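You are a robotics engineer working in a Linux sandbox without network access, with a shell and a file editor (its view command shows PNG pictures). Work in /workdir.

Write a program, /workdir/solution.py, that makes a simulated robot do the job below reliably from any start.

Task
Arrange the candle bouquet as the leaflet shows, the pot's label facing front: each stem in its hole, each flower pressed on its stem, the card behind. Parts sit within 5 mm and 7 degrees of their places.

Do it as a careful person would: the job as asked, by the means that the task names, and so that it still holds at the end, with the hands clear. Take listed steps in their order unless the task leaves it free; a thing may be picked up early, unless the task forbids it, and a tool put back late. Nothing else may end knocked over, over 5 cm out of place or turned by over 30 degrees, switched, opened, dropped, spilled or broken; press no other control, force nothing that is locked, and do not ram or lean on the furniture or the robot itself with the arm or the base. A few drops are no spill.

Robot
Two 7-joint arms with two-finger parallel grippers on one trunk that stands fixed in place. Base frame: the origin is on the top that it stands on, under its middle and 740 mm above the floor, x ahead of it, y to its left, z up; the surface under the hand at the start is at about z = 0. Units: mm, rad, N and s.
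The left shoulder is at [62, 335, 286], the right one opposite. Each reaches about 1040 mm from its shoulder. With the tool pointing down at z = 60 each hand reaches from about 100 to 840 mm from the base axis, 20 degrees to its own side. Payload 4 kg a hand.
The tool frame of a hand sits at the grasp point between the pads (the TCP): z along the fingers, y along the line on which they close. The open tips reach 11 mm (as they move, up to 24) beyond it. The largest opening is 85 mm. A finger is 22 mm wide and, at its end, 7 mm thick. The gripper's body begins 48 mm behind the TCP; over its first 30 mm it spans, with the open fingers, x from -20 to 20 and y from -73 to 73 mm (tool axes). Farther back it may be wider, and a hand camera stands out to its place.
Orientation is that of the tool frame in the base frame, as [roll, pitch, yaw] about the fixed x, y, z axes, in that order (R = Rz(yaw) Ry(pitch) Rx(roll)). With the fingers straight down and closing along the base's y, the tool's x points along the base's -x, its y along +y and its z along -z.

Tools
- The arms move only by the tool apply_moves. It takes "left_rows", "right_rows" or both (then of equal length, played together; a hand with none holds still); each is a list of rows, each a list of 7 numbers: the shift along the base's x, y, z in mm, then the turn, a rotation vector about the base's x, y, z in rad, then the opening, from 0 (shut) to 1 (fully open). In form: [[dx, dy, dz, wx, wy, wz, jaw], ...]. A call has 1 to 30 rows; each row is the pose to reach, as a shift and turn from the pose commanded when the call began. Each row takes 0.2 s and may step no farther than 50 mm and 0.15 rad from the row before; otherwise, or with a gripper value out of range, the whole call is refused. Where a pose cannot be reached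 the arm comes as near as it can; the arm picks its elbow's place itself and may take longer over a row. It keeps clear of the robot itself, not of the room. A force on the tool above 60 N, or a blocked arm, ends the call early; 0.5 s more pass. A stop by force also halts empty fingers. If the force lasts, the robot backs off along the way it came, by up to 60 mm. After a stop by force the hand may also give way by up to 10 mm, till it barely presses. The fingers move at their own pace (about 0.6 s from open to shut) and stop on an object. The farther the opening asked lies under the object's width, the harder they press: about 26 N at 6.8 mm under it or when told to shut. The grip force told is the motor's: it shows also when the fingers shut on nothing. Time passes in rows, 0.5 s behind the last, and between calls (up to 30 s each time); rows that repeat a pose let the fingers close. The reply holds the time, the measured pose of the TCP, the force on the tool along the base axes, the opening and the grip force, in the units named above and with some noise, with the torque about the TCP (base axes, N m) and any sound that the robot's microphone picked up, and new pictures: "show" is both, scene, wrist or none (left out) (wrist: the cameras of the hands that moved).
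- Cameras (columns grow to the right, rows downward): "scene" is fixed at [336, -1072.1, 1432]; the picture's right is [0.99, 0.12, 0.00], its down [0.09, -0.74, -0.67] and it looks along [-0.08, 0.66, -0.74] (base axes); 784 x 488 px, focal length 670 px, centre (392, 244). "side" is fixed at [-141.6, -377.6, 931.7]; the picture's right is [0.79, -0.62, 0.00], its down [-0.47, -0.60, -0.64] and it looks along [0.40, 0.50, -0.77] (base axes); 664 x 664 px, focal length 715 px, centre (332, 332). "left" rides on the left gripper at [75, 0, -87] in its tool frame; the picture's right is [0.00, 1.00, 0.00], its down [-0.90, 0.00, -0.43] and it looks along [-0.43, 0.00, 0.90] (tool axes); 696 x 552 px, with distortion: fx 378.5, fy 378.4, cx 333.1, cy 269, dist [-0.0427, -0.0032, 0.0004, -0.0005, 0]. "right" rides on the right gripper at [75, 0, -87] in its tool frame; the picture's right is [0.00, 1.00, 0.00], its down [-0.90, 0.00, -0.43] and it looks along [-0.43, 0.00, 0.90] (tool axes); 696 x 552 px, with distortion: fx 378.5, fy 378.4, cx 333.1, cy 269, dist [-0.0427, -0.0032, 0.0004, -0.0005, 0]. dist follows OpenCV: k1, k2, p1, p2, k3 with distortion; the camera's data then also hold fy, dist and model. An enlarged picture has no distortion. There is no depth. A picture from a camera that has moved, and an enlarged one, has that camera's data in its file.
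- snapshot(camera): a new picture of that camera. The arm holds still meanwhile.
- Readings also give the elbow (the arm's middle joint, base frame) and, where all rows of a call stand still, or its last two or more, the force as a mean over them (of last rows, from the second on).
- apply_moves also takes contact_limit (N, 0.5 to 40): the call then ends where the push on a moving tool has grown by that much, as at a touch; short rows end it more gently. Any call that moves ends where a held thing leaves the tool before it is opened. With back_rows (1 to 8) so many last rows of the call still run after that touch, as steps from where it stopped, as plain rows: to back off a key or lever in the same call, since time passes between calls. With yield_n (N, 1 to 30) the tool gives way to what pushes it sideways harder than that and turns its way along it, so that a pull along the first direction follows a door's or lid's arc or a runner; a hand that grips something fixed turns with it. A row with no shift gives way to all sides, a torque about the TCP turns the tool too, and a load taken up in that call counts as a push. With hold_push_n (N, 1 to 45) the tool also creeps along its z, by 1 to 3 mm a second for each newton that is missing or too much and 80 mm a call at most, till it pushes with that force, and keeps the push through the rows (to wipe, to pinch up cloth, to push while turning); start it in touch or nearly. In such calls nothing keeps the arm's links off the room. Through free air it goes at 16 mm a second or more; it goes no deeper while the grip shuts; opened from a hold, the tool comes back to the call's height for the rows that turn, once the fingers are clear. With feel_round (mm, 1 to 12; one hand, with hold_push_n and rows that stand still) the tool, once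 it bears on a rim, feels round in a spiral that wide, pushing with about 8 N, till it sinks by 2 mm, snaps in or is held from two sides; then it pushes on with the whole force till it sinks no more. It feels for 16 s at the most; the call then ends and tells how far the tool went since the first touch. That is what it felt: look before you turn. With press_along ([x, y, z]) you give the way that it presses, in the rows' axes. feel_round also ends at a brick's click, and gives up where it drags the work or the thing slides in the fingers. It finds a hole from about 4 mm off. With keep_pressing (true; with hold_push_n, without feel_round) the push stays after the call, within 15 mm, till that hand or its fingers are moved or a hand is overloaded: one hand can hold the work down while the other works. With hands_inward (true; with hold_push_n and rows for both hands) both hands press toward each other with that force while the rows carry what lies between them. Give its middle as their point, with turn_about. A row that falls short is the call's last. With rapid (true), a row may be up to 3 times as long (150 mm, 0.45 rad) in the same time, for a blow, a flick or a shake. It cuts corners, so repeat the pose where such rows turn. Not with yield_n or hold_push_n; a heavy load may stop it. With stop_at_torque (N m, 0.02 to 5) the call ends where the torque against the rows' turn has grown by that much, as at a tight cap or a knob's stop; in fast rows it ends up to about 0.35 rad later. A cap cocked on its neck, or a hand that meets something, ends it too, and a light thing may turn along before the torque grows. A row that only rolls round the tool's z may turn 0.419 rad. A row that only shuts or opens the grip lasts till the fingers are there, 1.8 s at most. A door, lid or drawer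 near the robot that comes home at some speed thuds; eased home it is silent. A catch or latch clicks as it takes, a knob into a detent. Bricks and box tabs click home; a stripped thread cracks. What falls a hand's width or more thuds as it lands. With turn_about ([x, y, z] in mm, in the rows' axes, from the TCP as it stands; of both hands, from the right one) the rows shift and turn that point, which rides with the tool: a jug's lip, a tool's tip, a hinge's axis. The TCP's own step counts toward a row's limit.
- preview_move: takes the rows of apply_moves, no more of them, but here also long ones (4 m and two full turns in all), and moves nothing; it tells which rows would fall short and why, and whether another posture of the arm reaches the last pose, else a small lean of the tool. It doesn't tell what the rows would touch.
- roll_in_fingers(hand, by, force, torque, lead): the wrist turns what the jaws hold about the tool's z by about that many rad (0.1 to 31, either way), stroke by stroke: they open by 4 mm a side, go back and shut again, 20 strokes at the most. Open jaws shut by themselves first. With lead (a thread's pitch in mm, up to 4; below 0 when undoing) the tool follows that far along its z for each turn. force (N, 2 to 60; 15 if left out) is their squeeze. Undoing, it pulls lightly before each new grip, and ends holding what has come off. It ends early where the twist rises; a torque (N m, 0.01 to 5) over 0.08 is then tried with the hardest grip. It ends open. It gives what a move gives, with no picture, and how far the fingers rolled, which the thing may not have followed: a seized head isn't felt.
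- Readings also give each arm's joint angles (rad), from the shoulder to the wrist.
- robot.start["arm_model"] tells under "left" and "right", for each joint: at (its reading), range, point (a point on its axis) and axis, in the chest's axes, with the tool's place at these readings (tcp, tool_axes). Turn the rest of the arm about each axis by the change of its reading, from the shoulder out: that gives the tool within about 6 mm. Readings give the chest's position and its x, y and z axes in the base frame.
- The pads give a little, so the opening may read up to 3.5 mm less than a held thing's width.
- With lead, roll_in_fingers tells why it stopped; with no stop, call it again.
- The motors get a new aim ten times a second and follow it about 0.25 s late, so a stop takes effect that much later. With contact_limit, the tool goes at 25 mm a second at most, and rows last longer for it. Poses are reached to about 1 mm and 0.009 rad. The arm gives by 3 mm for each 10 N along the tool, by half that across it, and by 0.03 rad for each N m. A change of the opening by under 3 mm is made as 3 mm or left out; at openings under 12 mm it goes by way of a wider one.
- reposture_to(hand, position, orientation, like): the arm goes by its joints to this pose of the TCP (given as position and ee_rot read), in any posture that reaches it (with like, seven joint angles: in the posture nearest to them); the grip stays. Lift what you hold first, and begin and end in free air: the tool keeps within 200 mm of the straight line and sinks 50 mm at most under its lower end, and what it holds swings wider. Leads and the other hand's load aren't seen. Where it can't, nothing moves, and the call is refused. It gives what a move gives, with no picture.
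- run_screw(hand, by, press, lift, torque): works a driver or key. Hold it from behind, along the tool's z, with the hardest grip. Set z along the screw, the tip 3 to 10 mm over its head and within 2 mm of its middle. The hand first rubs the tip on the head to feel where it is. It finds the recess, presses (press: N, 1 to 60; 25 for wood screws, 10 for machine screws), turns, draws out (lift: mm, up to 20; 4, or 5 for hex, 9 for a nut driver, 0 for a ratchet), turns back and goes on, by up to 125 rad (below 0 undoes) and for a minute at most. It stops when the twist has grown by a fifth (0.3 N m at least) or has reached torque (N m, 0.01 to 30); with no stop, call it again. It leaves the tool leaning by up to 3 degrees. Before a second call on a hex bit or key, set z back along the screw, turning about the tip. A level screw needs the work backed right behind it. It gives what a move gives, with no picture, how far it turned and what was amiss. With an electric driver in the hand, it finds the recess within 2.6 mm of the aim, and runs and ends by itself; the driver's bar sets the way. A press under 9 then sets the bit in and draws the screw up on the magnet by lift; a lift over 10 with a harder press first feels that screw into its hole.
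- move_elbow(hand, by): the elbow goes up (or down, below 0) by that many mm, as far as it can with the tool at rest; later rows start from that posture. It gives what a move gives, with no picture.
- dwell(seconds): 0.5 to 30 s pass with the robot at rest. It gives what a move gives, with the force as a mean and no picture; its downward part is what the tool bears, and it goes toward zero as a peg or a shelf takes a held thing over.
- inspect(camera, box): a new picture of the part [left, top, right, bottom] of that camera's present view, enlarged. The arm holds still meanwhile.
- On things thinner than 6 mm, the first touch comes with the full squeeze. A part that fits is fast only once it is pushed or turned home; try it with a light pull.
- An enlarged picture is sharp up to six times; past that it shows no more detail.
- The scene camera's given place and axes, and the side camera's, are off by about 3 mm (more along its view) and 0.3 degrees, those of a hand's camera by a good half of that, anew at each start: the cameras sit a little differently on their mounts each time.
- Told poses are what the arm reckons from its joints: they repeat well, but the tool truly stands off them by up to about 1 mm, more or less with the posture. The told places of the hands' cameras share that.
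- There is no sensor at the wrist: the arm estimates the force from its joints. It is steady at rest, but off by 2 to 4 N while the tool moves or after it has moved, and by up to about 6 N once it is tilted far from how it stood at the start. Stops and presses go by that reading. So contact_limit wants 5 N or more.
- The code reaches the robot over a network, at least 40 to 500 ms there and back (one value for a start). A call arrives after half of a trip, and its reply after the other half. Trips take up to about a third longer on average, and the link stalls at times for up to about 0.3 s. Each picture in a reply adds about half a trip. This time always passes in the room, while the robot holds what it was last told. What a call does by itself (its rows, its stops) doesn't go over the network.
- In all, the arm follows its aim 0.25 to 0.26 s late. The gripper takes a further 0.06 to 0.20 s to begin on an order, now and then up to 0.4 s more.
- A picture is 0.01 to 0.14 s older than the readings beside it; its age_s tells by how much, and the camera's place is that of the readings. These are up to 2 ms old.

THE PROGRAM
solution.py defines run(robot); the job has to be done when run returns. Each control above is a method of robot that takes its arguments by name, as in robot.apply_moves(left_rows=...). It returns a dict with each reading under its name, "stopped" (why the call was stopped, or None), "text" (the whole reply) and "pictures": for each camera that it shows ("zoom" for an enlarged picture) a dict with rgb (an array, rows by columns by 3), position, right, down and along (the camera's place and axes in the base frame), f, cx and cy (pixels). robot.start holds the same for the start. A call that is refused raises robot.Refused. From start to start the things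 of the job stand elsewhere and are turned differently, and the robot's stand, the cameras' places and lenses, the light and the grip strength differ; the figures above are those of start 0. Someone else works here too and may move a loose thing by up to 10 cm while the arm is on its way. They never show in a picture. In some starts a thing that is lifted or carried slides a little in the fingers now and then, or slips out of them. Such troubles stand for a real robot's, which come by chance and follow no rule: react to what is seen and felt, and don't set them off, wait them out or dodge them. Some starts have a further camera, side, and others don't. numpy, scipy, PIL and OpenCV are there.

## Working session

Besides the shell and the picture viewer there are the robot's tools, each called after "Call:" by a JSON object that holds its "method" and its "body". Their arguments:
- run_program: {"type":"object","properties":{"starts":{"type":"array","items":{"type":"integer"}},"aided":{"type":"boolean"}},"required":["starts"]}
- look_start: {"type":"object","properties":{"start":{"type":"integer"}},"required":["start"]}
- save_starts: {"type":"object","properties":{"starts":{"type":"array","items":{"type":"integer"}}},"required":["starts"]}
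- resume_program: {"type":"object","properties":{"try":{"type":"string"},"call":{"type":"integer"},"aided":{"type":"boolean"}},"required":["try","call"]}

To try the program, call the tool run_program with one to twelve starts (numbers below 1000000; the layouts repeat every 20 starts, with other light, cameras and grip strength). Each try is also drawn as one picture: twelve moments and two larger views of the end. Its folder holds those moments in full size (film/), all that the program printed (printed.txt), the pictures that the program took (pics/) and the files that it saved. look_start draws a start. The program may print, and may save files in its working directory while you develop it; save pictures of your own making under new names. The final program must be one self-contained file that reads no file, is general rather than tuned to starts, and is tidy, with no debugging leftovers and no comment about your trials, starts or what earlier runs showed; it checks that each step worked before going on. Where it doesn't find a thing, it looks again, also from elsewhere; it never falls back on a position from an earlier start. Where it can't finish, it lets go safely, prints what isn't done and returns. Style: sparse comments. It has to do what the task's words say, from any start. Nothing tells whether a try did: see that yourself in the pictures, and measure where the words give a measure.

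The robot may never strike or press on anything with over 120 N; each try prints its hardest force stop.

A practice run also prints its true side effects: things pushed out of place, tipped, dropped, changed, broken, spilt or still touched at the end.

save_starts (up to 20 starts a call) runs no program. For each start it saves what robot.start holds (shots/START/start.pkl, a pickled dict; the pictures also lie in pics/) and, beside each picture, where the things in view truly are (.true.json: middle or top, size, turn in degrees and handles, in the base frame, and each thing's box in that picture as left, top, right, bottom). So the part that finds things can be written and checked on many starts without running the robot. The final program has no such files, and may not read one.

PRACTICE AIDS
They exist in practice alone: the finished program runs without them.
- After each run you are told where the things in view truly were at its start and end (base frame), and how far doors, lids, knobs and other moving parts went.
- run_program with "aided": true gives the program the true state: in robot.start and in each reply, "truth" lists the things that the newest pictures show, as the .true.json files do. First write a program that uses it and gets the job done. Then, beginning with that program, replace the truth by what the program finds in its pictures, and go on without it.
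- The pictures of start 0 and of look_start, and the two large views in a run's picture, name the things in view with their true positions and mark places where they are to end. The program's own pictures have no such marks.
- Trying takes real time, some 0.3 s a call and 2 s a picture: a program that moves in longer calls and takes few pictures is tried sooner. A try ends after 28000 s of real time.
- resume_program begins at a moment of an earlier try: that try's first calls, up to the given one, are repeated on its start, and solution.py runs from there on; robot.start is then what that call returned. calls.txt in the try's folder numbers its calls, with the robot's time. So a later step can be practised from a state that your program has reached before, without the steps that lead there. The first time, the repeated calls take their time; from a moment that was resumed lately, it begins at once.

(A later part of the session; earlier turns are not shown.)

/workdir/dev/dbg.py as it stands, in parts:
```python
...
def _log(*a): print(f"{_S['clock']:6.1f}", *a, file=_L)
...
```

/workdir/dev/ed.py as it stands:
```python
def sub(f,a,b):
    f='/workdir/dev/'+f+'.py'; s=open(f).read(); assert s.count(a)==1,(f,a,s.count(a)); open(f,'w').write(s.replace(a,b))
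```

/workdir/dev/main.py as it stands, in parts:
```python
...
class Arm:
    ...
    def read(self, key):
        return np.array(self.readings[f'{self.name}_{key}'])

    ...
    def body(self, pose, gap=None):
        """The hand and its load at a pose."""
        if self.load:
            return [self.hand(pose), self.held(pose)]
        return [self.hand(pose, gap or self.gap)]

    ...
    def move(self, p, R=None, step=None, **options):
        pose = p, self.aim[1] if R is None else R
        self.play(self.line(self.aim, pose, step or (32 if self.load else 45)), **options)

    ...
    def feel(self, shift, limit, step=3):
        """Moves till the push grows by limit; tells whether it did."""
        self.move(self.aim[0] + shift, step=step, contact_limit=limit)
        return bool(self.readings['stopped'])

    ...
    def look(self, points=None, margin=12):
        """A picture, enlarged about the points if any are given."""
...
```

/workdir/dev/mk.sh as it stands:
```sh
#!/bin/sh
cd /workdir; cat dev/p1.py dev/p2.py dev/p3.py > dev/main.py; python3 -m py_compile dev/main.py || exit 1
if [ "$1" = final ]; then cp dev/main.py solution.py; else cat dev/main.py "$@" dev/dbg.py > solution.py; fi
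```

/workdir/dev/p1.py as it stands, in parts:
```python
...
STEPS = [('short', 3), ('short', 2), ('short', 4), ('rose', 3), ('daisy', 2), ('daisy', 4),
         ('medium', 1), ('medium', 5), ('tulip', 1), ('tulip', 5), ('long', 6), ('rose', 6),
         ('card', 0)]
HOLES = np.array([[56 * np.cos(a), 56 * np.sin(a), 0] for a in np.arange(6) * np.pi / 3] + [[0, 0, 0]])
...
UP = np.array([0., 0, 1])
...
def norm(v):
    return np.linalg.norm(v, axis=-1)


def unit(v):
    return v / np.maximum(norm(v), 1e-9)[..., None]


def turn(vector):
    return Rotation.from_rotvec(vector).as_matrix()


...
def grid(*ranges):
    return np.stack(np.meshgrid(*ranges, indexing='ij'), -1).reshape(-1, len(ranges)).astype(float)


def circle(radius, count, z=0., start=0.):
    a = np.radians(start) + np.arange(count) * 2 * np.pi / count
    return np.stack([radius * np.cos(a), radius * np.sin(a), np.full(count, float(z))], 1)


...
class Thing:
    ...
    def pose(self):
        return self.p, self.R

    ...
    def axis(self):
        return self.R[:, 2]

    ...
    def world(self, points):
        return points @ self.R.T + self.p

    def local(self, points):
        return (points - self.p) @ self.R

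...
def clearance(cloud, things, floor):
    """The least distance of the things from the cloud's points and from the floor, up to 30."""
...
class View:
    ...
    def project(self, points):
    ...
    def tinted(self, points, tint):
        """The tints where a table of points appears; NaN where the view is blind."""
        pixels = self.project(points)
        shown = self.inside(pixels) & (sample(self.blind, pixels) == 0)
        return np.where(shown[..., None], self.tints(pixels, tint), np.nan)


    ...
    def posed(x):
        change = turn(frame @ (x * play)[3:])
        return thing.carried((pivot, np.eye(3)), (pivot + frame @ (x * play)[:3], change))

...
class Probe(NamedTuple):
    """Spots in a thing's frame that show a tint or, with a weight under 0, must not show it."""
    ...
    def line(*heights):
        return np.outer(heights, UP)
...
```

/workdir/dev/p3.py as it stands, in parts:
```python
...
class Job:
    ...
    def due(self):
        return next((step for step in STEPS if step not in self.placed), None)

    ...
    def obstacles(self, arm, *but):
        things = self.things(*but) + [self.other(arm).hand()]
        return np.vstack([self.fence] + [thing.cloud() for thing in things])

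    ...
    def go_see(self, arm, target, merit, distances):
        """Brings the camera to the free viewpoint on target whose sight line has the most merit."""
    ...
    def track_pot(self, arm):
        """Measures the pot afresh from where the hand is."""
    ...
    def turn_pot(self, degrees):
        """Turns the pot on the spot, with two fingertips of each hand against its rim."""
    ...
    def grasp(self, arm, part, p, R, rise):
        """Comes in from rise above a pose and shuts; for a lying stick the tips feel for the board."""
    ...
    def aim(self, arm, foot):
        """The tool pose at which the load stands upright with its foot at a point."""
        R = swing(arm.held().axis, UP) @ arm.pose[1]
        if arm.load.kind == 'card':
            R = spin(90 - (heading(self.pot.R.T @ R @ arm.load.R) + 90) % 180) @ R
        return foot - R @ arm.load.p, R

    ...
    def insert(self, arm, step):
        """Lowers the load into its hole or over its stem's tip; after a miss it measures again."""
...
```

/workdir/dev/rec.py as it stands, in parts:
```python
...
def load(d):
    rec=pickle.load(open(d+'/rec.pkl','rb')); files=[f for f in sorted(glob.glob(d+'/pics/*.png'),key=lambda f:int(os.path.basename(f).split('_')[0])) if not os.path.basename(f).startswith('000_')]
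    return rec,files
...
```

```bash
cd /workdir; awk '$1>672' runs/026_start50/log.txt | grep -v 'fit look_c\|fit find_f\|cand' | head -80 | cut -c1-200; OMP_NUM_THREADS=1 python3 dev/rec.py 'pic(87|88|89|90) ' 2 runs/026_start50
```

```text
 694.9     . l 16 [359.8 261.  390.1] F [-0.1 -0.9 -2.9] g 84.8 0.1 q [ 0.  -0.  -0.2  1.6 -0.   1.5 -0.2] 
 694.9 take ['left']
 697.8     . l 9 [411.6  41.2 146.9] F [ 0.1 -0.9 -0.4] g 28.4 0.0 q [ 0.6  0.5 -0.2  1.7  0.1  0.9 -1.9] 
 697.8   fit take card pic [87] moved [0.4 0.1 0.1] tilt 90.9 match 90 err [0.3 0.4 1.9] 91 0.2s
 699.0     . l 1 [411.   41.9 127.6] F [ 1.4 -1.8 -0.6] g 28.4 0.0 q [ 0.6  0.6 -0.2  1.7  0.1  0.9 -1.9] 
 701.0     . l 7 [411.4  41.8  95.8] F [ 1.3 -1.3  0.6] g 28.4 0.0 q [ 0.6  0.6 -0.1  1.8  0.1  0.8 -1.9] 
 702.6     . l 3 [411.3  41.8  95.6] F [ 1.2 -1.3  0.8] g 6.8 40.0 q [ 0.6  0.6 -0.1  1.8  0.1  0.8 -1.9] 
 702.6 hand_over ['left']
 703.9     . l 3 [411.2  42.2 131.8] F [ 1.6  0.2 -1.5] g 6.8 39.7 q [ 0.6  0.6 -0.1  1.7  0.1  0.9 -1.9] 
 706.4     . l 4 [411.3  42.5 250.7] F [ 0.6 -2.3 -0.5] g 6.8 39.8 q [ 0.6  0.4 -0.2  1.5  0.1  1.2 -1.8] 
 709.1     . l 10 [399.8  33.4 277.3] F [-1.   0.9  2.3] g 6.8 40.1 q [ 0.   0.3 -0.3  2.  -0.9  0.9 -1.2] 
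 709.1   fit check_load card pic [88] moved [-0.3  1.   1.2] tilt 45.9 match 100 err [ 0.3  2.7 -0.9] 45 0.1s
 711.6     . r 7 [ 400.1 -135.4  423.2] F [-0.6 -0.2  0.5] g 28.0 0.3 q [-0.1  0.1 -0.   1.7 -0.8  1.5  0.2] 
 712.5     . r 1 [ 399.7 -121.3  409.3] F [-0.3  0.2  1.2] g 27.6 0.1 q [-0.1  0.1 -0.1  1.7 -0.8  1.4  0.2] 
 715.3     . r 11 [400.3 -85.4 374.2] F [-0.9 -0.1 -0.2] g 27.6 0.0 q [-0.   0.1 -0.1  1.8 -0.8  1.3  0.2] 
 716.7     . r 3 [399.8 -85.8 374.3] F [-1.2 -0.9  0.2] g 8.0 40.6 q [-0.   0.1 -0.1  1.8 -0.8  1.3  0.2] 
 718.4     . l 3 [399.1  33.1 276.7] F [-0.7  0.8  2.6] g 28.0 0.1 q [ 0.   0.3 -0.3  2.  -0.9  0.9 -1.2] 
 720.0     . l 5 [400.1  83.  326.9] F [ 0.8 -0.3 -0.5] g 28.0 0.1 q [-0.1  0.2 -0.2  1.9 -0.9  1.1 -1.3] 
 720.0 insert ['right', ('card', 0)]
 721.5     . r 4 [399.8 -85.8 411.2] F [-0.1  0.6 -0.8] g 8.0 41.3 q [-0.   0.1 -0.1  1.7 -0.8  1.3  0.1] 
 721.5 hover ['right', ('card', 0)]
 725.9     . l 19 [359.8 260.9 389.7] F [ 0.8 -0.5  0.1] g 28.0 0.2 q [-0.1 -0.  -0.3  1.6 -0.   1.5 -0.2] 
 730.9     . r 19 [369.7 -61.3 346.9] F [-0.4 -1.8 -0.9] g 8.0 41.3 q [ 0.4  0.3 -0.5  1.4  0.1  1.5  0.7] 
 732.1     . r 3 [370.1 -62.  266.2] F [-2.2 -0.2  0.2] g 8.0 41.2 q [ 0.4  0.3 -0.4  1.6  0.1  1.2  0.7] 
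 732.1   fit check_load card pic [89] moved [ 1.4  0.5 -0.4] tilt 0.1 match 99 err [-0.6  0.4 -1.7] 0 0.3s
 732.1   fit track_pot pot pic [90] moved [-0.3 -0.8 -0.1] tilt 0.0 match 84 err [-0.8  0.2 29.1] 0 0.3s
 734.0     . r 1 [371.9 -68.7 253.8] F [-0.1  2.2  8.3] g 8.0 40.6 q [ 0.4  0.3 -0.4  1.7  0.1  1.1  0.7] 
 734.8     . r 1 [372.2 -68.9 253.4] F [ 1.   3.1 10.4] g 8.0 40.7 q [ 0.4  0.3 -0.4  1.7  0.1  1.1  0.7] 
 735.6     . r 1 [372.2 -68.6 252.6] F [ 2.6  3.4 11. ] g 8.0 40.5 q [ 0.4  0.3 -0.4  1.7  0.2  1.1  0.7] 
 736.4     . r 1 [368.1 -72.  243.3] F [-1.8  0.1 -0.3] g 8.0 41.2 q [ 0.4  0.3 -0.4  1.7  0.2  1.2  0.7] 
 736.4 MISHAP in insert the arm did not get there
 736.4 withdraw []
 738.8     . r 9 [367.6 -72.3 413.7] F [-0.1 -1.1 -1.8] g 8.0 40.7 q [ 0.4  0.3 -0.5  1.2  0.1  1.7  0.8] 
 742.2     . r 13 [ 359.  -400.   389.9] F [-2.2 -0.5 -0.5] g 8.0 40.9 q [-0.2 -0.   0.   1.6  0.   1.5  0.2] 
 742.2 recover []
 742.2 find_pot []
 743.4     . l 2 [399.9 198.8 389.6] F [ 2.1  0.3 -0.3] g 28.0 0.1 q [ 0.1  0.1 -0.4  1.5  0.1  1.6 -0.4] 
 745.8     . r 7 [ 399.2 -199.3  389.6] F [-1.  -1.5 -1.3] g 8.0 40.7 q [ 0.2  0.1 -0.2  1.5  0.   1.6 -0.4] 
 745.8 face_front []
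 745.8 do [('card', 0)]
 745.8 insert ['right', ('card', 0)]
 747.7     . r 3 [ 398.3 -199.7  426.1] F [-1.7 -0.4 -1.5] g 8.0 40.6 q [ 0.2  0.1 -0.2  1.3  0.   1.7 -0.4] 
 747.7 hover ['right', ('card', 0)]
 748.8     . l 2 [359.4 261.2 390.2] F [ 0.8 -2.2 -0.1] g 28.0 0.1 q [-0.1 -0.  -0.3  1.6 -0.   1.5 -0.2] 
 752.1     . r 13 [369.9 -61.7 266.9] F [-0.6 -1.3  0.4] g 8.0 41.2 q [ 0.3  0.3 -0.5  1.6  0.2  1.2  0.7] 
 752.1   fit check_load card pic [93] moved [-0.   3.4  0.8] tilt 1.3 match 97 err [-1.1  0.1 -0.3] 1 0.3s
 752.1   fit track_pot pot pic [94] moved [-0.3 -0.9 -0.2] tilt 0.0 match 83 err [-0.8  0.1 28.9] 0 0.3s
 753.9     . r 1 [369.7 -71.2 247. ] F [-1.3 -0.1 -0.3] g 8.0 40.4 q [ 0.3  0.3 -0.5  1.7  0.2  1.2  0.7] 
 754.7     . r 1 [370.6 -70.2 247.5] F [-1.2 -0.3 -0.8] g 8.0 40.6 q [ 0.3  0.4 -0.5  1.7  0.2  1.2  0.7] 
 759.3     . r 20 [370.5 -70.5 200.1] F [-1.3  1.7 -0.5] g 8.0 40.7 q [ 0.3  0.4 -0.5  1.8  0.2  1.   0.6] 
 760.7     . r 3 [370.5 -70.5 200. ] F [-1.9  0.4 -1.3] g 27.6 0.0 q [ 0.3  0.4 -0.5  1.8  0.2  1.   0.6] 
 762.1     . r 4 [370.9 -70.5 262.5] F [-0.3 -0.8 -1.4] g 27.6 0.0 q [ 0.3  0.3 -0.5  1.7  0.2  1.2  0.7] 
 762.1   fit check_placed card pic [95] moved [ 0.  -0.4 -0.1] tilt 1.5 match 96 err [-0.9 -0.1 -0.7] 2 0.2s
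 762.1 review []
 766.0     . r 13 [ 359.6 -399.1  390.4] F [-0.7 -1.  -0.3] g 27.6 0.1 q [-0.3 -0.  -0.   1.6 -0.   1.6  0.2] 
 769.2     . l 8 [311.4 -69.  293.4] F [1.  0.9 0.5] g 28.0 0.1 q [ 0.6  0.5 -0.6  1.4  0.3  1.4 -1.2] 
 771.7     . l 3 [310.7 -69.8 293.4] F [0.8 1.3 0.1] g 85.2 0.0 q [ 0.6  0.5 -0.6  1.4  0.3  1.4 -1.2] 
 776.7     . l 20 [274.6 -69.4 285.5] F [ 1.2 -1.2 -0.2] g 85.2 0.1 q [ 0.7  0.7 -1.   1.3  0.7  1.7  0.6] 
 778.9     . l 8 [260.5 -69.7 282.3] F [ 1.1 -0.4 -0.8] g 85.2 0.1 q [ 0.6  0.6 -1.3  1.7  1.   1.5  1.1] 
 783.8     . l 20 [331.  166.7 359.3] F [ 0.7 -0.1  0.9] g 85.2 0.1 q [-0.2  0.2 -0.9  1.6  0.2  1.6  0.2] 
 786.0     . l 8 [359.7 261.7 390.9] F [ 1.6 -1.8 -1.6] g 85.2 0.0 q [-0.5 -0.  -0.7  1.6 -0.   1.5 -0.2] 
 789.0     . r 8 [311.4 -70.8 292.8] F [ 0.  -0.7 -1.5] g 27.6 0.1 q [ 0.3  0.2 -0.6  1.7  0.1  1.3 -0.9] 
 791.6     . r 3 [310.6 -69.9 291.7] F [ 0.1 -0.5 -1.2] g 85.2 0.0 q [ 0.3  0.2 -0.6  1.7  0.1  1.2 -0.9] 
 796.5     . r 20 [274.5 -69.7 285.7] F [-0.5 -0.5 -1.2] g 85.2 0.0 q [ 0.3  0.3 -1.1  1.8  0.5  1.4  0.8] 
 798.8     . r 8 [260.  -69.6 282.5] F [ 1.5 -0.4 -0.6] g 85.2 0.0 q [-0.2  0.1 -1.6  2.   0.6  1.1  1.6] 
 798.8   fit review pot pic [96, 97, 98, 99] moved [0.2 0.2 0.5] tilt 0.0 match 74 err [-0.6  0.3 29.4] 0 1.6s
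 798.8   fit review rose pic [96, 97, 98, 99] moved [-1.1 -0.8 -0.2] tilt 1.8 match 97 err [-0.3  0.1 -0.3] 2 0.9s
 798.8   fit review daisy pic [96, 97, 98, 99] moved [0.8 1.6 0. ] tilt 0.3 match 90 err [-0.8  0.4  0.4] 2 0.5s
 798.8   fit review daisy pic [96, 97, 98, 99] moved [-0.5 -1.7 -0.1] tilt 0.2 match 90 err [-1.1  0.   0.3] 2 0.3s
 798.8   fit review tulip pic [96, 97, 98, 99] moved [-2.6 -1.2  0.4] tilt 0.9 match 86 err [-0.6 -0.5  0.8] 2 0.8s
 798.8   fit review tulip pic [96, 97, 98, 99] moved [-0.8 -2.6  0.1] tilt 2.1 match 89 err [-0.6  0.2  0.4] 2 0.6s
 798.8   fit review rose pic [96, 97, 98, 99] moved [-2.7 -0.  -0.6] tilt 1.2 match 26 err [54.8  0.8 59.3] 2 0.7s
 798.8 MISHAP in review the rose is not in its place
 798.8 withdraw []
 809.3     . r 20 [ 331.3 -305.4  359.8] F [-1.   0.  -2.4] g 85.2 0.0 q [-0.8 -0.  -0.9  1.7  0.1  1.5  0.8] 
 811.5     . r 8 [ 360.  -399.9  389.9] F [-0.6  0.1 -1.6] g 85.2 0.0 q [-0.9  0.  -0.7  1.6  0.   1.6  0.2] 
 811.5 recover []
 811.5 find_pot []
 813.3     . l 2 [400.1 200.7 390.1] F [-0.3  0.3 -0.3] g 85.2 0.0 q [-0.3  0.2 -0.8  1.4  0.1  1.6 -0.5] 
 815.9     . r 5 [ 400.1 -201.6  390.2] F [-1.4 -2.4 -1. ] g 85.2 0.1 q [-0.4  0.2 -1.   1.4  0.2  1.6 -0.6] 
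4
```

View /workdir/dev/m.png

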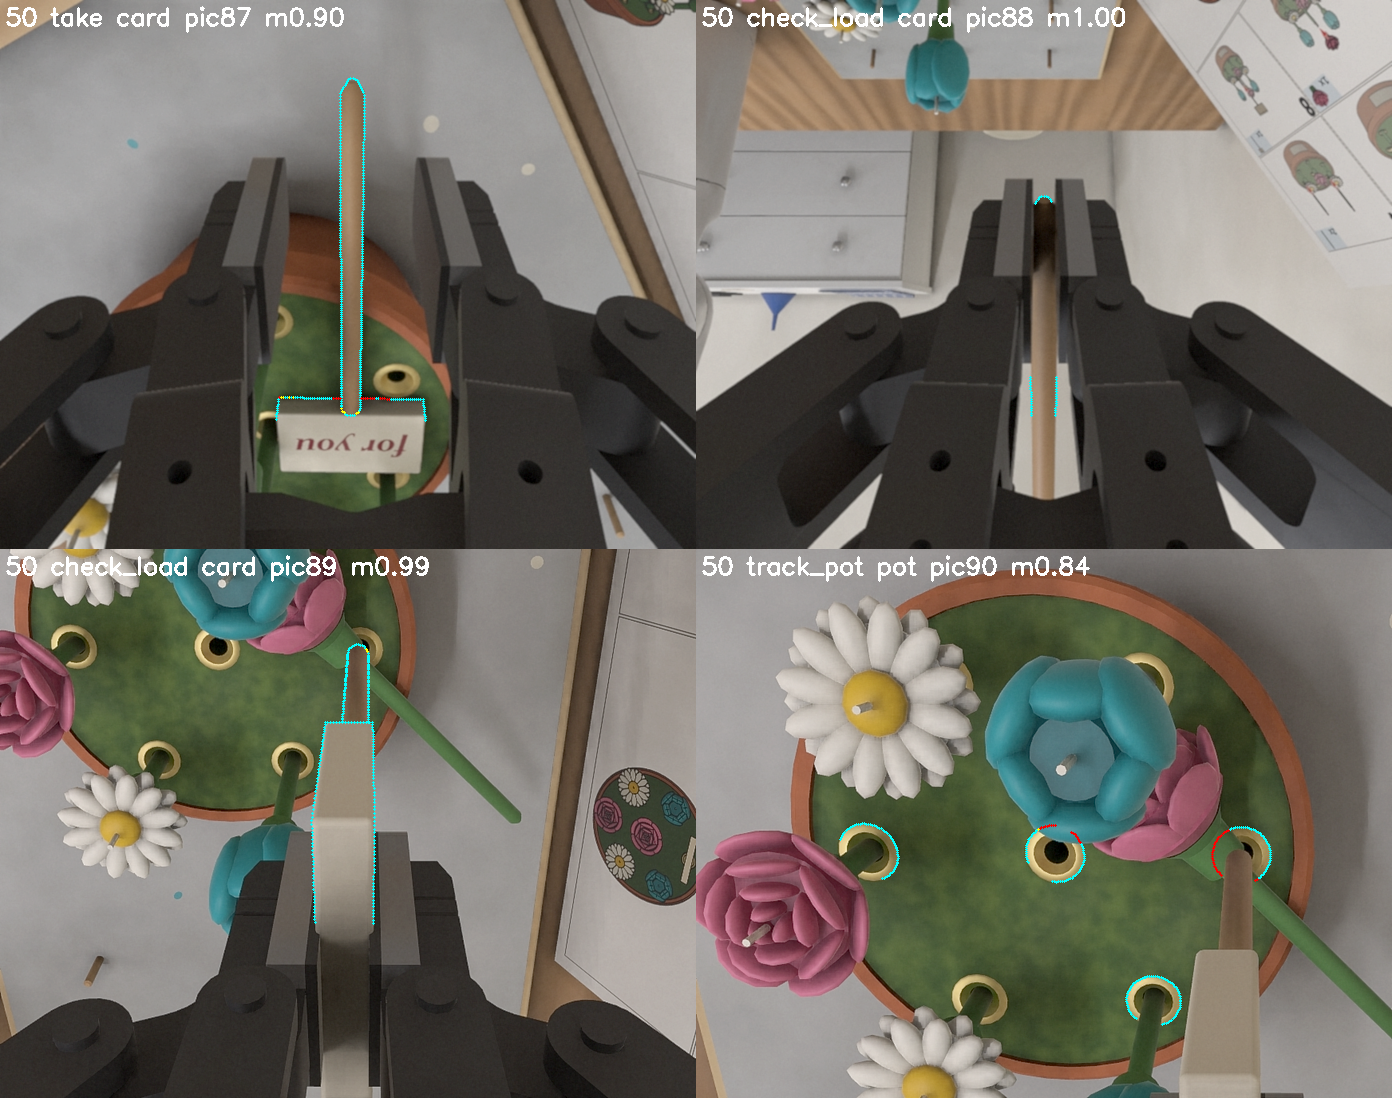

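```bash
cd /workdir; grep -l 'circle(2.8' runs/*/solution.py | cut -d/ -f2 | tr '\n' ' '; echo; OMP_NUM_THREADS=1 python3 dev/scan.py $(grep -l 'circle(2.8' runs/*/solution.py | xargs -n1 dirname) 2>&1 | cut -c1-110; cat dev/lean.py | head -30
```

```text
026_start50 026_start51 026_start52 026_start53 
026_start50 lean  F14 low 0.83 0.70 0.69 0.52 0.26 ['569.0 MISHAP in hover it slipped out of the fingers', '73
026_start51 lean  F12 low 0.99 0.62 0.77 0.62 ['590.5 MISHAP in hover it slipped out of the fingers', '810.2 M
026_start52 lean  F9 low 0.16 0.64 0.65 0.55 ['573.0 MISHAP in hover it slipped out of the fingers', '595.9 MI
026_start53 lean 0.0 2.1 2.5 3.4 3.4 4.0 1.4 F10 low 0.99 0.65 0.67 0.57 0.84 ['578.1 MISHAP in hover it slipp
import sys; sys.path.insert(0,'dev')
from rec import *
for d in sys.argv[1:]:
    F=[f for tag,f,files in fits(d) if tag=='review']
    if len(F)<8: continue
    F=F[-8:]
    if F[0]['thing'][0]!='pot': continue
    s=''
    for f in F[1:]:
        a,b=thing(f['thing']),thing(f['out']); s+=' %s %.1f/%.1f(%.1f)'%(a.kind[0],M.norm((b.middle-a.middle)[:2]),M.norm((np.array(f['truth']['centre'])-a.middle)[:2]),(b.middle-a.middle)[2])
    print(d[5:],s)
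```

```bash
cd /workdir; python3 - <<'EOF'
import sys; sys.path.insert(0,'dev')
from ed import sub
sub('p3','''        self.grasp(arm, seen, seen.world(part.local(p)), seen.R @ part.R.T @ R, rise)
''','''        self.grasp(arm, seen, seen.world(part.local(p)), seen.R @ part.R.T @ R, rise)
        if part.axis[2] < .9 and norm((part.ends - self.pot.p)[:, :2]).min() < 90:
            self.draw_out(arm, part)
''')
sub('p3','''    def hand_over(self, giver, seat):''','''    def draw_out(self, arm, part):
        """Draws a part that fell into the bouquet from under the flowers, so that it can be lifted."""
        cloud, p, R = self.obstacles(arm, part), arm.aim[0] + 5 * UP, arm.aim[1]
        cloud = cloud[cloud[:, 2] > part.bottom + 4]

        def cost(shift):
            path = [distance * unit(shift) for distance in np.arange(0, norm(shift), 10)]
            path += [shift + rise * UP for rise in range(0, 140, 10)]
            free = np.array([clearance(cloud, arm.body((p + q, R)), -np.inf) for q in path])
            return np.maximum(3 - free, 0).sum() + norm(shift) / 20
        shift = min(np.vstack([0 * UP, circle(20, 12), circle(40, 12), circle(70, 12)]), key=cost)
        arm.move(p)
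        arm.feel(shift, 7, 5)

    def hand_over(self, giver, seat):''')
sub('p3','''                return drag or arm.move(start, step=12)
''','''                if not drag:
                    arm.move(start, step=12)
                return
''')
sub('p3','''        """After a mishap: finds the pot again, and sets down a load that has failed twice or is not due."""''','''        """After a mishap: finds the pot again, and sets down a load that keeps failing or is not due."""''')
EOF
dev/mk.sh; awk 'length>110{print FILENAME": "FNR": "length}' dev/p1.py dev/p2.py dev/p3.py; python3 -m pyflakes dev/main.py 2>&1 | head; cat dev/addcase.py dev/h4.py
```

```text
dev/p1.py: 426: 116
dev/p1.py: 440: 118
dev/p1.py: 467: 112
dev/p1.py: 483: 118
dev/p1.py: 486: 116
dev/p1.py: 491: 113
dev/p1.py: 510: 115
dev/p1.py: 563: 121
dev/p1.py: 564: 114
dev/p1.py: 565: 125
dev/p1.py: 580: 128
dev/p2.py: 111: 116
dev/p3.py: 36: 113
dev/p3.py: 54: 113
dev/p3.py: 57: 111
dev/p3.py: 195: 114
dev/p3.py: 243: 114
dev/p3.py: 244: 117
dev/p3.py: 246: 119
dev/p3.py: 261: 116
dev/p3.py: 265: 120
dev/p3.py: 267: 120
dev/p3.py: 295: 113
dev/p3.py: 307: 116
dev/p3.py: 309: 113
dev/p3.py: 312: 111
dev/p3.py: 322: 111
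dev/p3.py: 406: 112
dev/p3.py: 407: 111
dev/p3.py: 555: 111
python3.13: No module named pyflakes
import sys; sys.path.insert(0,'dev')
from rec import *
C=pickle.load(open('dev/cases.pkl','rb'))
for d in sys.argv[1:]:
    rec,files=load(d); sv=[r for r in rec if r[0]=='survey'][0]; pot=sv[2]; seen=[]
    for i,r in enumerate(rec):
        if r[0]=='hunt' and r[1]=='look_closely':
            fs=[]
            for q in rec[i+1:]:
                if q[0]!='fit' or q[1]!='look_closely': break
                fs.append(q[2])
            f=max(fs[-4:],key=lambda f:f['match']); t=thing(f['out'])
            if f['match']<.6 or any(M.norm(t.middle-s)<8 for s in seen): continue
            seen.append(t.middle); c=dict(r[2]); c.update(pot=pot,board=np.append(pot[1][:2],pot[1][2]-61),truth=f['truth'])
            C.append((d[5:8]+'/'+d.split('start')[1],c,f['out']))
pickle.dump(C,open('dev/cases.pkl','wb')); print(len(C))
import sys,time; sys.path.insert(0,'dev')
from rec import *
from scipy.spatial.transform import Rotation
from multiprocessing import Pool
class Rb: start=pickle.load(open('shots/0/start.pkl','rb'))
def job(c):
    j=M.Job(Rb); T=[thing(t) for t in c['things']]; j.pot=thing(c['pot']); j.board=c['board']; j.floor=j.board[2]
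    j.fixtures=[t for t in T if t.kind in('post','rack','peg')]
    slope = M.grid([0], np.arange(-330, 330, 15), np.arange(0, 290, 10)); j.fence=j.board+slope + slope[:, 2:] * [.7, 0, 0] + [163, 0, 0]
    for t in map(thing,c['parts']):
        if M.norm((t.p-j.pot.p)[:2])<70:
            hole=M.norm(j.pot.world(M.HOLES)[:,:2]-t.p[:2]).argmin(); j.note((t.kind,hole),t)
        else: j.loose.append(t)
    for a in j.arms:
        j.home[a]=(np.array([max(j.pot.p[0] + 45, 340), j.pot.p[1] + 330 * a.side, 390]),M.tool(180))
        a.readings[a.name+'_position']=j.home[a][0]; a.readings[a.name+'_ee_rot']=Rotation.from_matrix(M.tool(180)).as_euler('xyz'); a.aim=a.pose
    return j
def one(x):
    s,c,p=x; j=job(c); part=thing(p); j.loose.append(part); step=[t for t in M.STEPS if t[0]==part.kind and t not in j.placed][0]
    for t in M.STEPS[:M.STEPS.index(step)]:
        if t not in j.placed and M.norm(part.middle-j.pot.p)>85: j.note(t,j.seat(t))
    t0=time.process_time(); out=[]
    for a in sorted(j.arms,key=lambda a:a.side*(j.pot.p[1]-part.p[1])):
        r=j.picking(a,part,j.seat(step)); cost,pose=r[:2]
        out.append('%s %5.1f'%(a.name[0],cost)+(' t%2.0f g%3.0f h%3.0f'%(M.angle(pose[1][:,2],-M.UP),M.angle(pose[1][:,2],-part.axis),part.local(pose[0])[2]) if pose else ' '*14))
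    if all('inf' in o for o in out):
        for a in j.arms:
            cost,st=j.pushing(a,part); out.append('push %.1f %s'%(cost,st and (st[1].round(),round(M.angle(st[0][1][:,2],-M.UP)))))
    return f"{s:7}{part.kind:7}{c['truth']['tilt']:4} {str((part.middle-j.board).round().astype(int)):17} {' | '.join(out)} {time.process_time()-t0:.0f}s"
if __name__=='__main__':
    C=[c for c in sorted(pickle.load(open('dev/cases.pkl','rb')),key=lambda x:x[1]['kind']) if len(sys.argv)<2 or c[1]['kind'] in sys.argv]
    with Pool(2) as p: print('\n'.join(p.map(one,C,1)))
```

```bash
cd /workdir; python3 - <<'EOF'
import sys; sys.path.insert(0,'dev')
from ed import sub
sub('p3','''        arm.move(p)
        arm.feel(shift, 7, 5)
''','''        if shift.any():
            arm.move(p)
            arm.feel(shift, 7, 5)
''')
sub('p1','''        if probe.weight > 0 and len(seeds):
            tilts = np.arccos(np.choose(random.choice(3, 30000, p=[.1, .45, .45]), [1, 0, random.uniform(-1, 1, 30000)]))
            turns.append(Rotation.from_euler('yz', np.c_[tilts, random.uniform(0, 2 * np.pi, 30000)]).as_matrix())
            feet.append(random.choice(seeds, 30000) - np.einsum('nij,nj->ni', turns[-1], random.choice(probe.points, 30000)))
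''','''        if probe.weight > 0 and len(seeds):
            n = 30000
            standing_lying_or_any = random.choice(3, n, p=[.1, .45, .45])
            tilts = np.arccos(np.choose(standing_lying_or_any, [1, 0, random.uniform(-1, 1, n)]))
            turns.append(Rotation.from_euler('yz', np.c_[tilts, random.uniform(0, 2 * np.pi, n)]).as_matrix())
            feet.append(random.choice(seeds, n) - turned(turns[-1], random.choice(probe.points, n)))
''')
sub('p1','''        parents = random.choice(best, 12000)
        sizes = spread * random.uniform(.1, 1, (12000, 1))
        pivots = random.choice([0, .5, 1], (12000, 1)) * length * UP
        changes = turn(sizes * random.normal(size=(12000, 3)) * [18 / length, 18 / length, .5])
''','''        n = 12000
        parents, sizes = random.choice(best, n), spread * random.uniform(.1, 1, (n, 1))
        pivots = random.choice([0, .5, 1], (n, 1)) * length * UP
        changes = turn(sizes * random.normal(size=(n, 3)) * [18 / length, 18 / length, .5])
''')
sub('p1','''        shifts = sizes * random.normal(size=(12000, 3)) * [3, 3, length / 8] + pivots - np.einsum('nij,nj->ni', changes, pivots)
        feet = np.vstack([feet[best], feet[parents] + np.einsum('nij,nj->ni', turns[parents], shifts)])
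''','''        shifts = sizes * random.normal(size=(n, 3)) * [3, 3, length / 8] + pivots - turned(changes, pivots)
        feet = np.vstack([feet[best], feet[parents] + turned(turns[parents], shifts)])
''')
sub('p1','''def rotvec(matrix):''','''def turned(matrices, vectors):
    return np.einsum('nij,nj->ni', matrices, vectors)


def rotvec(matrix):''')
sub('p1','''        return [Probe(np.vstack([circle(32, 6, 0, 30), circle(62, 6, 0, 30)]), 'moss'), Probe(circle(75, 12), 'clay'),
''','''        return [Probe(np.vstack([circle(32, 6, 0, 30), circle(62, 6, 0, 30)]), 'moss'),
                Probe(circle(75, 12), 'clay'),
''')
sub('p1','''        return [Probe(line(*range(5, 130, 12)), 'wood', 7), Probe(grid([0], [-24, -8, 8, 24], [139, 165]), 'cream'),
''','''        return [Probe(line(*range(5, 130, 12)), 'wood', 7),
                Probe(grid([0], [-24, -8, 8, 24], [139, 165]), 'cream'),
''')
sub('p3','''                self.go_see(arm, pot.world(patch).mean(0), lambda sight, R: 6 * sight @ pot.R[:, 0], (180, 230, 290))
                view = arm.look(pot.world(np.vstack([patch, HOLES])))
                seen = np.nan_to_num([view.tinted(pot.world(patch)[None], tint)[..., 3] for tint in ('paper', 'clay')])
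                if seen[0].mean() > max(seen[1].mean(), .3):
                    self.pot = pot
                    return self.track_pot(arm)
                if seen[1].mean() > .5:
''','''                spots = pot.world(patch)
                self.go_see(arm, spots.mean(0), lambda sight, R: 6 * sight @ pot.R[:, 0], (180, 230, 290))
                view = arm.look(np.vstack([spots, pot.world(HOLES)]))
                paper, clay = [np.nan_to_num(view.tinted(spots[None], tint)[..., 3]).mean()
                               for tint in ('paper', 'clay')]
                if paper > max(clay, .3):
                    self.pot = pot
                    self.track_pot(arm)
                    return
                if clay > .5:
''')
sub('p3','''        rows = [[0, 0, 0, 0, 0, float(a), 40 / 85] for a in np.radians(degrees) * np.clip(np.arange(-9, 21) / 18, 0, 1)]
        right = self.arms[1]
        right.readings.update(self.robot.apply_moves(left_rows=rows, right_rows=rows, hold_push_n=12, hands_inward=True,
                                                     turn_about=(self.pot.p - right.pose[0]).tolist()))
''','''        angles = np.radians(degrees) * np.clip(np.arange(-9, 21) / 18, 0, 1)
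        rows, right = [[0, 0, 0, 0, 0, float(a), 40 / 85] for a in angles], self.arms[1]
        right.readings.update(self.robot.apply_moves(
            left_rows=rows, right_rows=rows, hold_push_n=12, hands_inward=True,
            turn_about=(self.pot.p - right.pose[0]).tolist()))
''')
EOF
dev/mk.sh; awk 'length>116{print FILENAME": "FNR": "length}' dev/p1.py dev/p2.py dev/p3.py
python3 - <<'EOF'
import ast,re
s=open('/workdir/dev/main.py').read(); t=ast.parse(s)
names=[n.name for n in ast.walk(t) if isinstance(n,(ast.FunctionDef,ast.ClassDef))]+[x.id for n in ast.walk(t) if isinstance(n,ast.Assign) for y in n.targets for x in ast.walk(y) if isinstance(x,ast.Name)]+[x.attr for x in ast.walk(t) if isinstance(x,ast.Attribute) and isinstance(x.ctx,ast.Store)]+list(re.findall(r"(\w+)=\(",s))
print(sorted({n for n in names if len(re.findall(r'\b'+n+r'\b',s))<2}))
EOF
cat dev/x3.py | head -30
```

```text
dev/p1.py: 444: 118
['run', 'turn_about']


def run(robot):
    import pickle
    class R0:
        def __getattr__(s, k): return getattr(robot, k)
        start = {**pickle.load(open('/workdir/shots/0/start.pkl', 'rb')), **{k: v for k, v in robot.start.items() if k != 'pictures'}}
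    job = Job(R0()); arm = job.arms[1]; rng = np.random.default_rng(1)
    R = tool(200, 22); c = np.array([315., -70, 193.5])
    arm.gap = 58; arm.move(c + [0, 0, 190], R); arm.move(c + 60 * UP, R)
    def where():
        t = [x for x in robot.snapshot(camera='right')['truth'] if 'rose' in x['name']]
        return np.array(max(t, key=lambda x: x['centre'][2])['centre'])[:2] - c[:2]
    out = {}; off = where()
    for i in range(48):
        v = 'ABCD'[i % 4]
        arm.settle(c + 45 * UP + [*off * .8, 0], R); arm.move(c + [*off * .8, 0], R, step=8)
        arm.jaws(44.5); arm.squeeze(42.5)
        u = circle(1, 1, 0, rng.uniform(0, 360))[0]; p = c + np.append(rng.normal(size=2) * .6, 0)
        arm.play([(c + 4.5 * u, R)] * 2 + [(p, R)] * 2)
        if v in 'CD': p = p - 2.2 * UP
        arm.play([(p, R)] * 2); f = arm.read('ft_force')[2]
        if v in 'BC': arm.play([(p + o, R) for o in np.vstack([circle(3, 8), circle(2.3, 8)])] + [(p, R)] * 2)
        if v == 'D': arm.play([(p + o, R) for o in np.vstack([circle(4, 8), circle(3, 8)])] + [(p, R)] * 2)
        if v in 'CD': arm.move(arm.pose[0] + UP)
        arm.jaws(58); arm.move(arm.pose[0] + 60 * UP, step=20)
        off = where(); out.setdefault(v, []).append('%.1f' % norm(off) + ('(%.0f)' % f if v == 'C' else ''))
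    for v in out: print(v, *out[v])
```

```bash
cd /workdir; python3 - <<'EOF'
import sys; sys.path.insert(0,'dev')
from ed import sub
sub('p1','''            slope = np.stack([view.project(posed(.5 * e).world(points)) - view.project(posed(-.5 * e).world(points))
                              for e in np.eye(6)])
''','''            slope = np.stack([view.project(posed(e).world(points)) - view.project(posed(-e).world(points))
                              for e in np.eye(6) / 2])
''')
EOF
cat > dev/turnh.py <<'EOF'


# ======== practice only: turns the pot with the robot's own hands, to exercise the recovery ========
import os as _os
_seed = int(_os.getcwd().split('start')[-1])
_when = {0: {0: 40}, 1: {6: -25}, 2: {12: 15}}[_seed % 3]
_do = Job.do
def _do2(self, step):
    degrees = _when.pop(STEPS.index(step), None)
    if degrees:
        old = self.pot
        self.turn_pot(degrees); self.pot = old
        _log('TURNED', degrees, [(x['centre'], x['turn']) for x in self.robot.snapshot(camera='scene').get('truth', []) if 'pot' in x['name']])
    return _do(self, step)
Job.do = _do2
EOF
python3 -c "
import json,glob
print([x for x in json.load(open(glob.glob('/workdir/shots/0/pics/*scene.true.json')[0])) if 'pot' in x['name']])" 2>&1 | cut -c1-400
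sed -i "s/^        _log('TURNED'.*/        _log('TURNED', degrees)/" dev/turnh.py; dev/mk.sh dev/turnh.py
```

```text
Traceback (most recent call last):
  File "<string>", line 3, in <module>
    print([x for x in json.load(open(glob.glob('/workdir/shots/0/pics/*scene.true.json')[0])) if 'pot' in x['name']])
                                                                                                          ~^^^^^^^^
TypeError: string indices must be integers, not 'str'
```

Call:
{"method": "run_program", "body": {"starts": [30,31,32], "aided": true}}

```text
start 30: the program ran to its end; ended at 2514 s after 891 calls; force stops 0; side effects: none; picture: runs/027_start30/film.png
truly, at the start (base frame, mm): long stem middle [438.0, 120.0, 78.0], turned -90.0 degrees; medium stem middle [339.0, 121.0, 63.0], turned -90.0 degrees; medium stem middle [389.0, 121.0, 63.0], turned -90.0 degrees; short stem middle [240.0, 120.0, 48.0], turned -90.0 degrees; short stem middle [190.0, 120.0, 48.0], turned -90.0 degrees; short stem middle [290.0, 120.0, 48.0], turned -90.0 degrees; card pick middle [317.0, 229.0, 98.0], turned -90.0 degrees; wax rose middle [315.0, -370.0, 49.0], turned -90.0 degrees; wax tulip middle [410.0, -370.0, 51.0], turned -90.0 degrees; wax tulip middle [220.0, -275.0, 51.0], turned -90.0 degrees; wax daisy middle [220.0, -370.0, 45.0], turned -90.0 degrees; wax rose middle [410.0, -275.0, 49.0], turned -90.0 degrees; wax daisy middle [315.0, -275.0, 45.0], turned -90.0 degrees; bouquet leaflet middle [585.0, -70.0, 133.0], turned -90.0 degrees; flower pot middle [315.0, -70.0, 44.0], turned -90.0 degrees; pale work board middle [315.0, -70.0, 19.0], turned -90.0 degrees
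truly, at the end (base frame, mm): long stem middle [314.0, -55.0, 103.0], turned -147.0 degrees; medium stem middle [369.0, -58.0, 88.0], turned -169.0 degrees; medium stem middle [284.0, -104.0, 88.0], turned -155.0 degrees; short stem middle [287.0, -7.0, 73.0], turned -137.0 degrees; short stem middle [258.0, -54.0, 73.0], turned -148.0 degrees; short stem middle [343.0, -9.0, 73.0], turned -151.0 degrees; card pick middle [341.0, -104.0, 123.0], turned -155.0 degrees; wax rose middle [314.0, -52.0, 182.0], turned -62.0 degrees; wax tulip middle [282.0, -104.0, 154.0], turned -141.0 degrees; wax tulip middle [367.0, -57.0, 154.0], turned -158.0 degrees; wax daisy middle [258.0, -54.0, 118.0], turned -147.0 degrees; wax rose middle [286.0, -5.0, 122.0], turned -155.0 degrees; wax daisy middle [343.0, -9.0, 118.0], turned -148.0 degrees
[696 review] the last check: the pot is not where it was
[898 review] rose at hole 3: the rose is not in its place
[1118 find_fallen] rose at hole 3: the rose was not found
[1361 find_fallen] rose at hole 3: the rose was not found
[1610 find_fallen] rose at hole 3: the rose was not found
[1858 find_fallen] rose at hole 3: the rose was not found
[2093 find_fallen] rose at hole 3: the rose was not found
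[2332 find_fallen] rose at hole 3: the rose was not found
[2507 find_fallen] rose at hole 3: the rose was not found
Not done: rose at hole 3
t 2513.8 pics 241 cpu 1104 MB 411

start 31: the program ran to its end; ended at 1616 s after 598 calls; force stops 0; side effects: none; picture: runs/027_start31/film.png
truly, at the start (base frame, mm): long stem middle [488.0, 170.0, 78.0], turned -90.0 degrees; medium stem middle [389.0, 171.0, 63.0], turned -90.0 degrees; medium stem middle [439.0, 171.0, 63.0], turned -90.0 degrees; short stem middle [290.0, 170.0, 48.0], turned -90.0 degrees; short stem middle [240.0, 170.0, 48.0], turned -90.0 degrees; short stem middle [340.0, 170.0, 48.0], turned -90.0 degrees; card pick middle [367.0, 278.0, 98.0], turned -90.0 degrees; wax rose middle [365.0, -320.0, 49.0], turned -90.0 degrees; wax tulip middle [460.0, -320.0, 51.0], turned -90.0 degrees; wax tulip middle [270.0, -225.0, 51.0], turned -90.0 degrees; wax daisy middle [270.0, -320.0, 45.0], turned -90.0 degrees; wax rose middle [460.0, -225.0, 49.0], turned -90.0 degrees; wax daisy middle [365.0, -225.0, 45.0], turned -90.0 degrees; flower pot middle [365.0, -20.0, 44.0], turned -90.0 degrees; pale work board middle [365.0, -20.0, 19.0], turned -90.0 degrees; bouquet leaflet middle [635.0, -20.0, 133.0], turned -90.0 degrees
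truly, at the end (base frame, mm): long stem middle [488.0, 170.0, 78.0], turned -90.0 degrees; medium stem middle [372.0, 211.0, 16.0], turned 95.0 degrees; medium stem middle [396.0, 38.0, 88.0], turned -106.0 degrees; short stem middle [312.0, -11.0, 73.0], turned -91.0 degrees; short stem middle [341.0, -60.0, 73.0], turned -64.0 degrees; short stem middle [340.0, 38.0, 73.0], turned -90.0 degrees; card pick middle [371.0, 278.0, 97.0], turned -91.0 degrees; wax rose middle [365.0, -320.0, 49.0], turned -90.0 degrees; wax tulip middle [460.0, -320.0, 51.0], turned -90.0 degrees; wax tulip middle [270.0, -225.0, 51.0], turned -90.0 degrees; wax daisy middle [341.0, -61.0, 118.0], turned -90.0 degrees; wax rose middle [310.0, -11.0, 122.0], turned -90.0 degrees; wax daisy middle [342.0, 38.0, 118.0], turned -88.0 degrees
[438 track_pot] medium stem at hole 1: the pot is not where it was
[467 turn_pot] medium stem at hole 1: there is no room to turn the pot
[469 find_pot] medium stem at hole 1: it slipped out of the fingers
[687 pick] medium stem at hole 5: it had to be pushed free
[798 push_free] medium stem at hole 5: it cannot be reached
[928 push_free] medium stem at hole 5: it cannot be reached
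[1060 push_free] medium stem at hole 5: it cannot be reached
[1185 push_free] medium stem at hole 5: it cannot be reached
[1313 push_free] medium stem at hole 5: it cannot be reached
[1446 push_free] medium stem at hole 5: it cannot be reached
[1581 push_free] medium stem at hole 5: it cannot be reached
Not done: medium stem at hole 5, tulip at hole 1, tulip at hole 5, long stem at hole 6, rose at hole 6, card at hole 0
t 1615.5 pics 169 cpu 555 MB 412

start 32: the program ran to its end; ended at 976 s after 401 calls; force stops 0; side effects: none; picture: runs/027_start32/film.png
truly, at the start (base frame, mm): long stem middle [488.0, 20.0, 78.0], turned -90.0 degrees; medium stem middle [389.0, 21.0, 63.0], turned -90.0 degrees; medium stem middle [439.0, 21.0, 63.0], turned -90.0 degrees; short stem middle [290.0, 20.0, 48.0], turned -90.0 degrees; short stem middle [240.0, 20.0, 48.0], turned -90.0 degrees; short stem middle [340.0, 20.0, 48.0], turned -90.0 degrees; card pick middle [367.0, 129.0, 98.0], turned -90.0 degrees; wax rose middle [365.0, -470.0, 49.0], turned -90.0 degrees; wax tulip middle [460.0, -470.0, 51.0], turned -90.0 degrees; wax tulip middle [270.0, -375.0, 51.0], turned -90.0 degrees; wax daisy middle [270.0, -470.0, 45.0], turned -90.0 degrees; wax rose middle [460.0, -375.0, 49.0], turned -90.0 degrees; wax daisy middle [365.0, -375.0, 45.0], turned -90.0 degrees; bouquet leaflet middle [635.0, -170.0, 133.0], turned -90.0 degrees; flower pot middle [365.0, -170.0, 44.0], turned -90.0 degrees; pale work board middle [365.0, -170.0, 19.0], turned -90.0 degrees
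truly, at the end (base frame, mm): long stem middle [363.0, -159.0, 103.0], turned -80.0 degrees; medium stem middle [391.0, -111.0, 88.0], turned -88.0 degrees; medium stem middle [391.0, -208.0, 88.0], turned -104.0 degrees; short stem middle [308.0, -159.0, 73.0], turned -87.0 degrees; short stem middle [335.0, -209.0, 73.0], turned -82.0 degrees; short stem middle [337.0, -111.0, 73.0], turned -69.0 degrees; card pick middle [418.0, -160.0, 123.0], turned -90.0 degrees; wax rose middle [361.0, -158.0, 182.0], turned -93.0 degrees; wax tulip middle [389.0, -208.0, 154.0], turned -82.0 degrees; wax tulip middle [389.0, -112.0, 154.0], turned -89.0 degrees; wax daisy middle [335.0, -210.0, 118.0], turned -92.0 degrees; wax rose middle [306.0, -159.0, 122.0], turned -93.0 degrees; wax daisy middle [337.0, -109.0, 118.0], turned -90.0 degrees
[830 review] the last check: the pot is not where it was
The bouquet is arranged.
t 975.6 pics 94 cpu 169 MB 418
```

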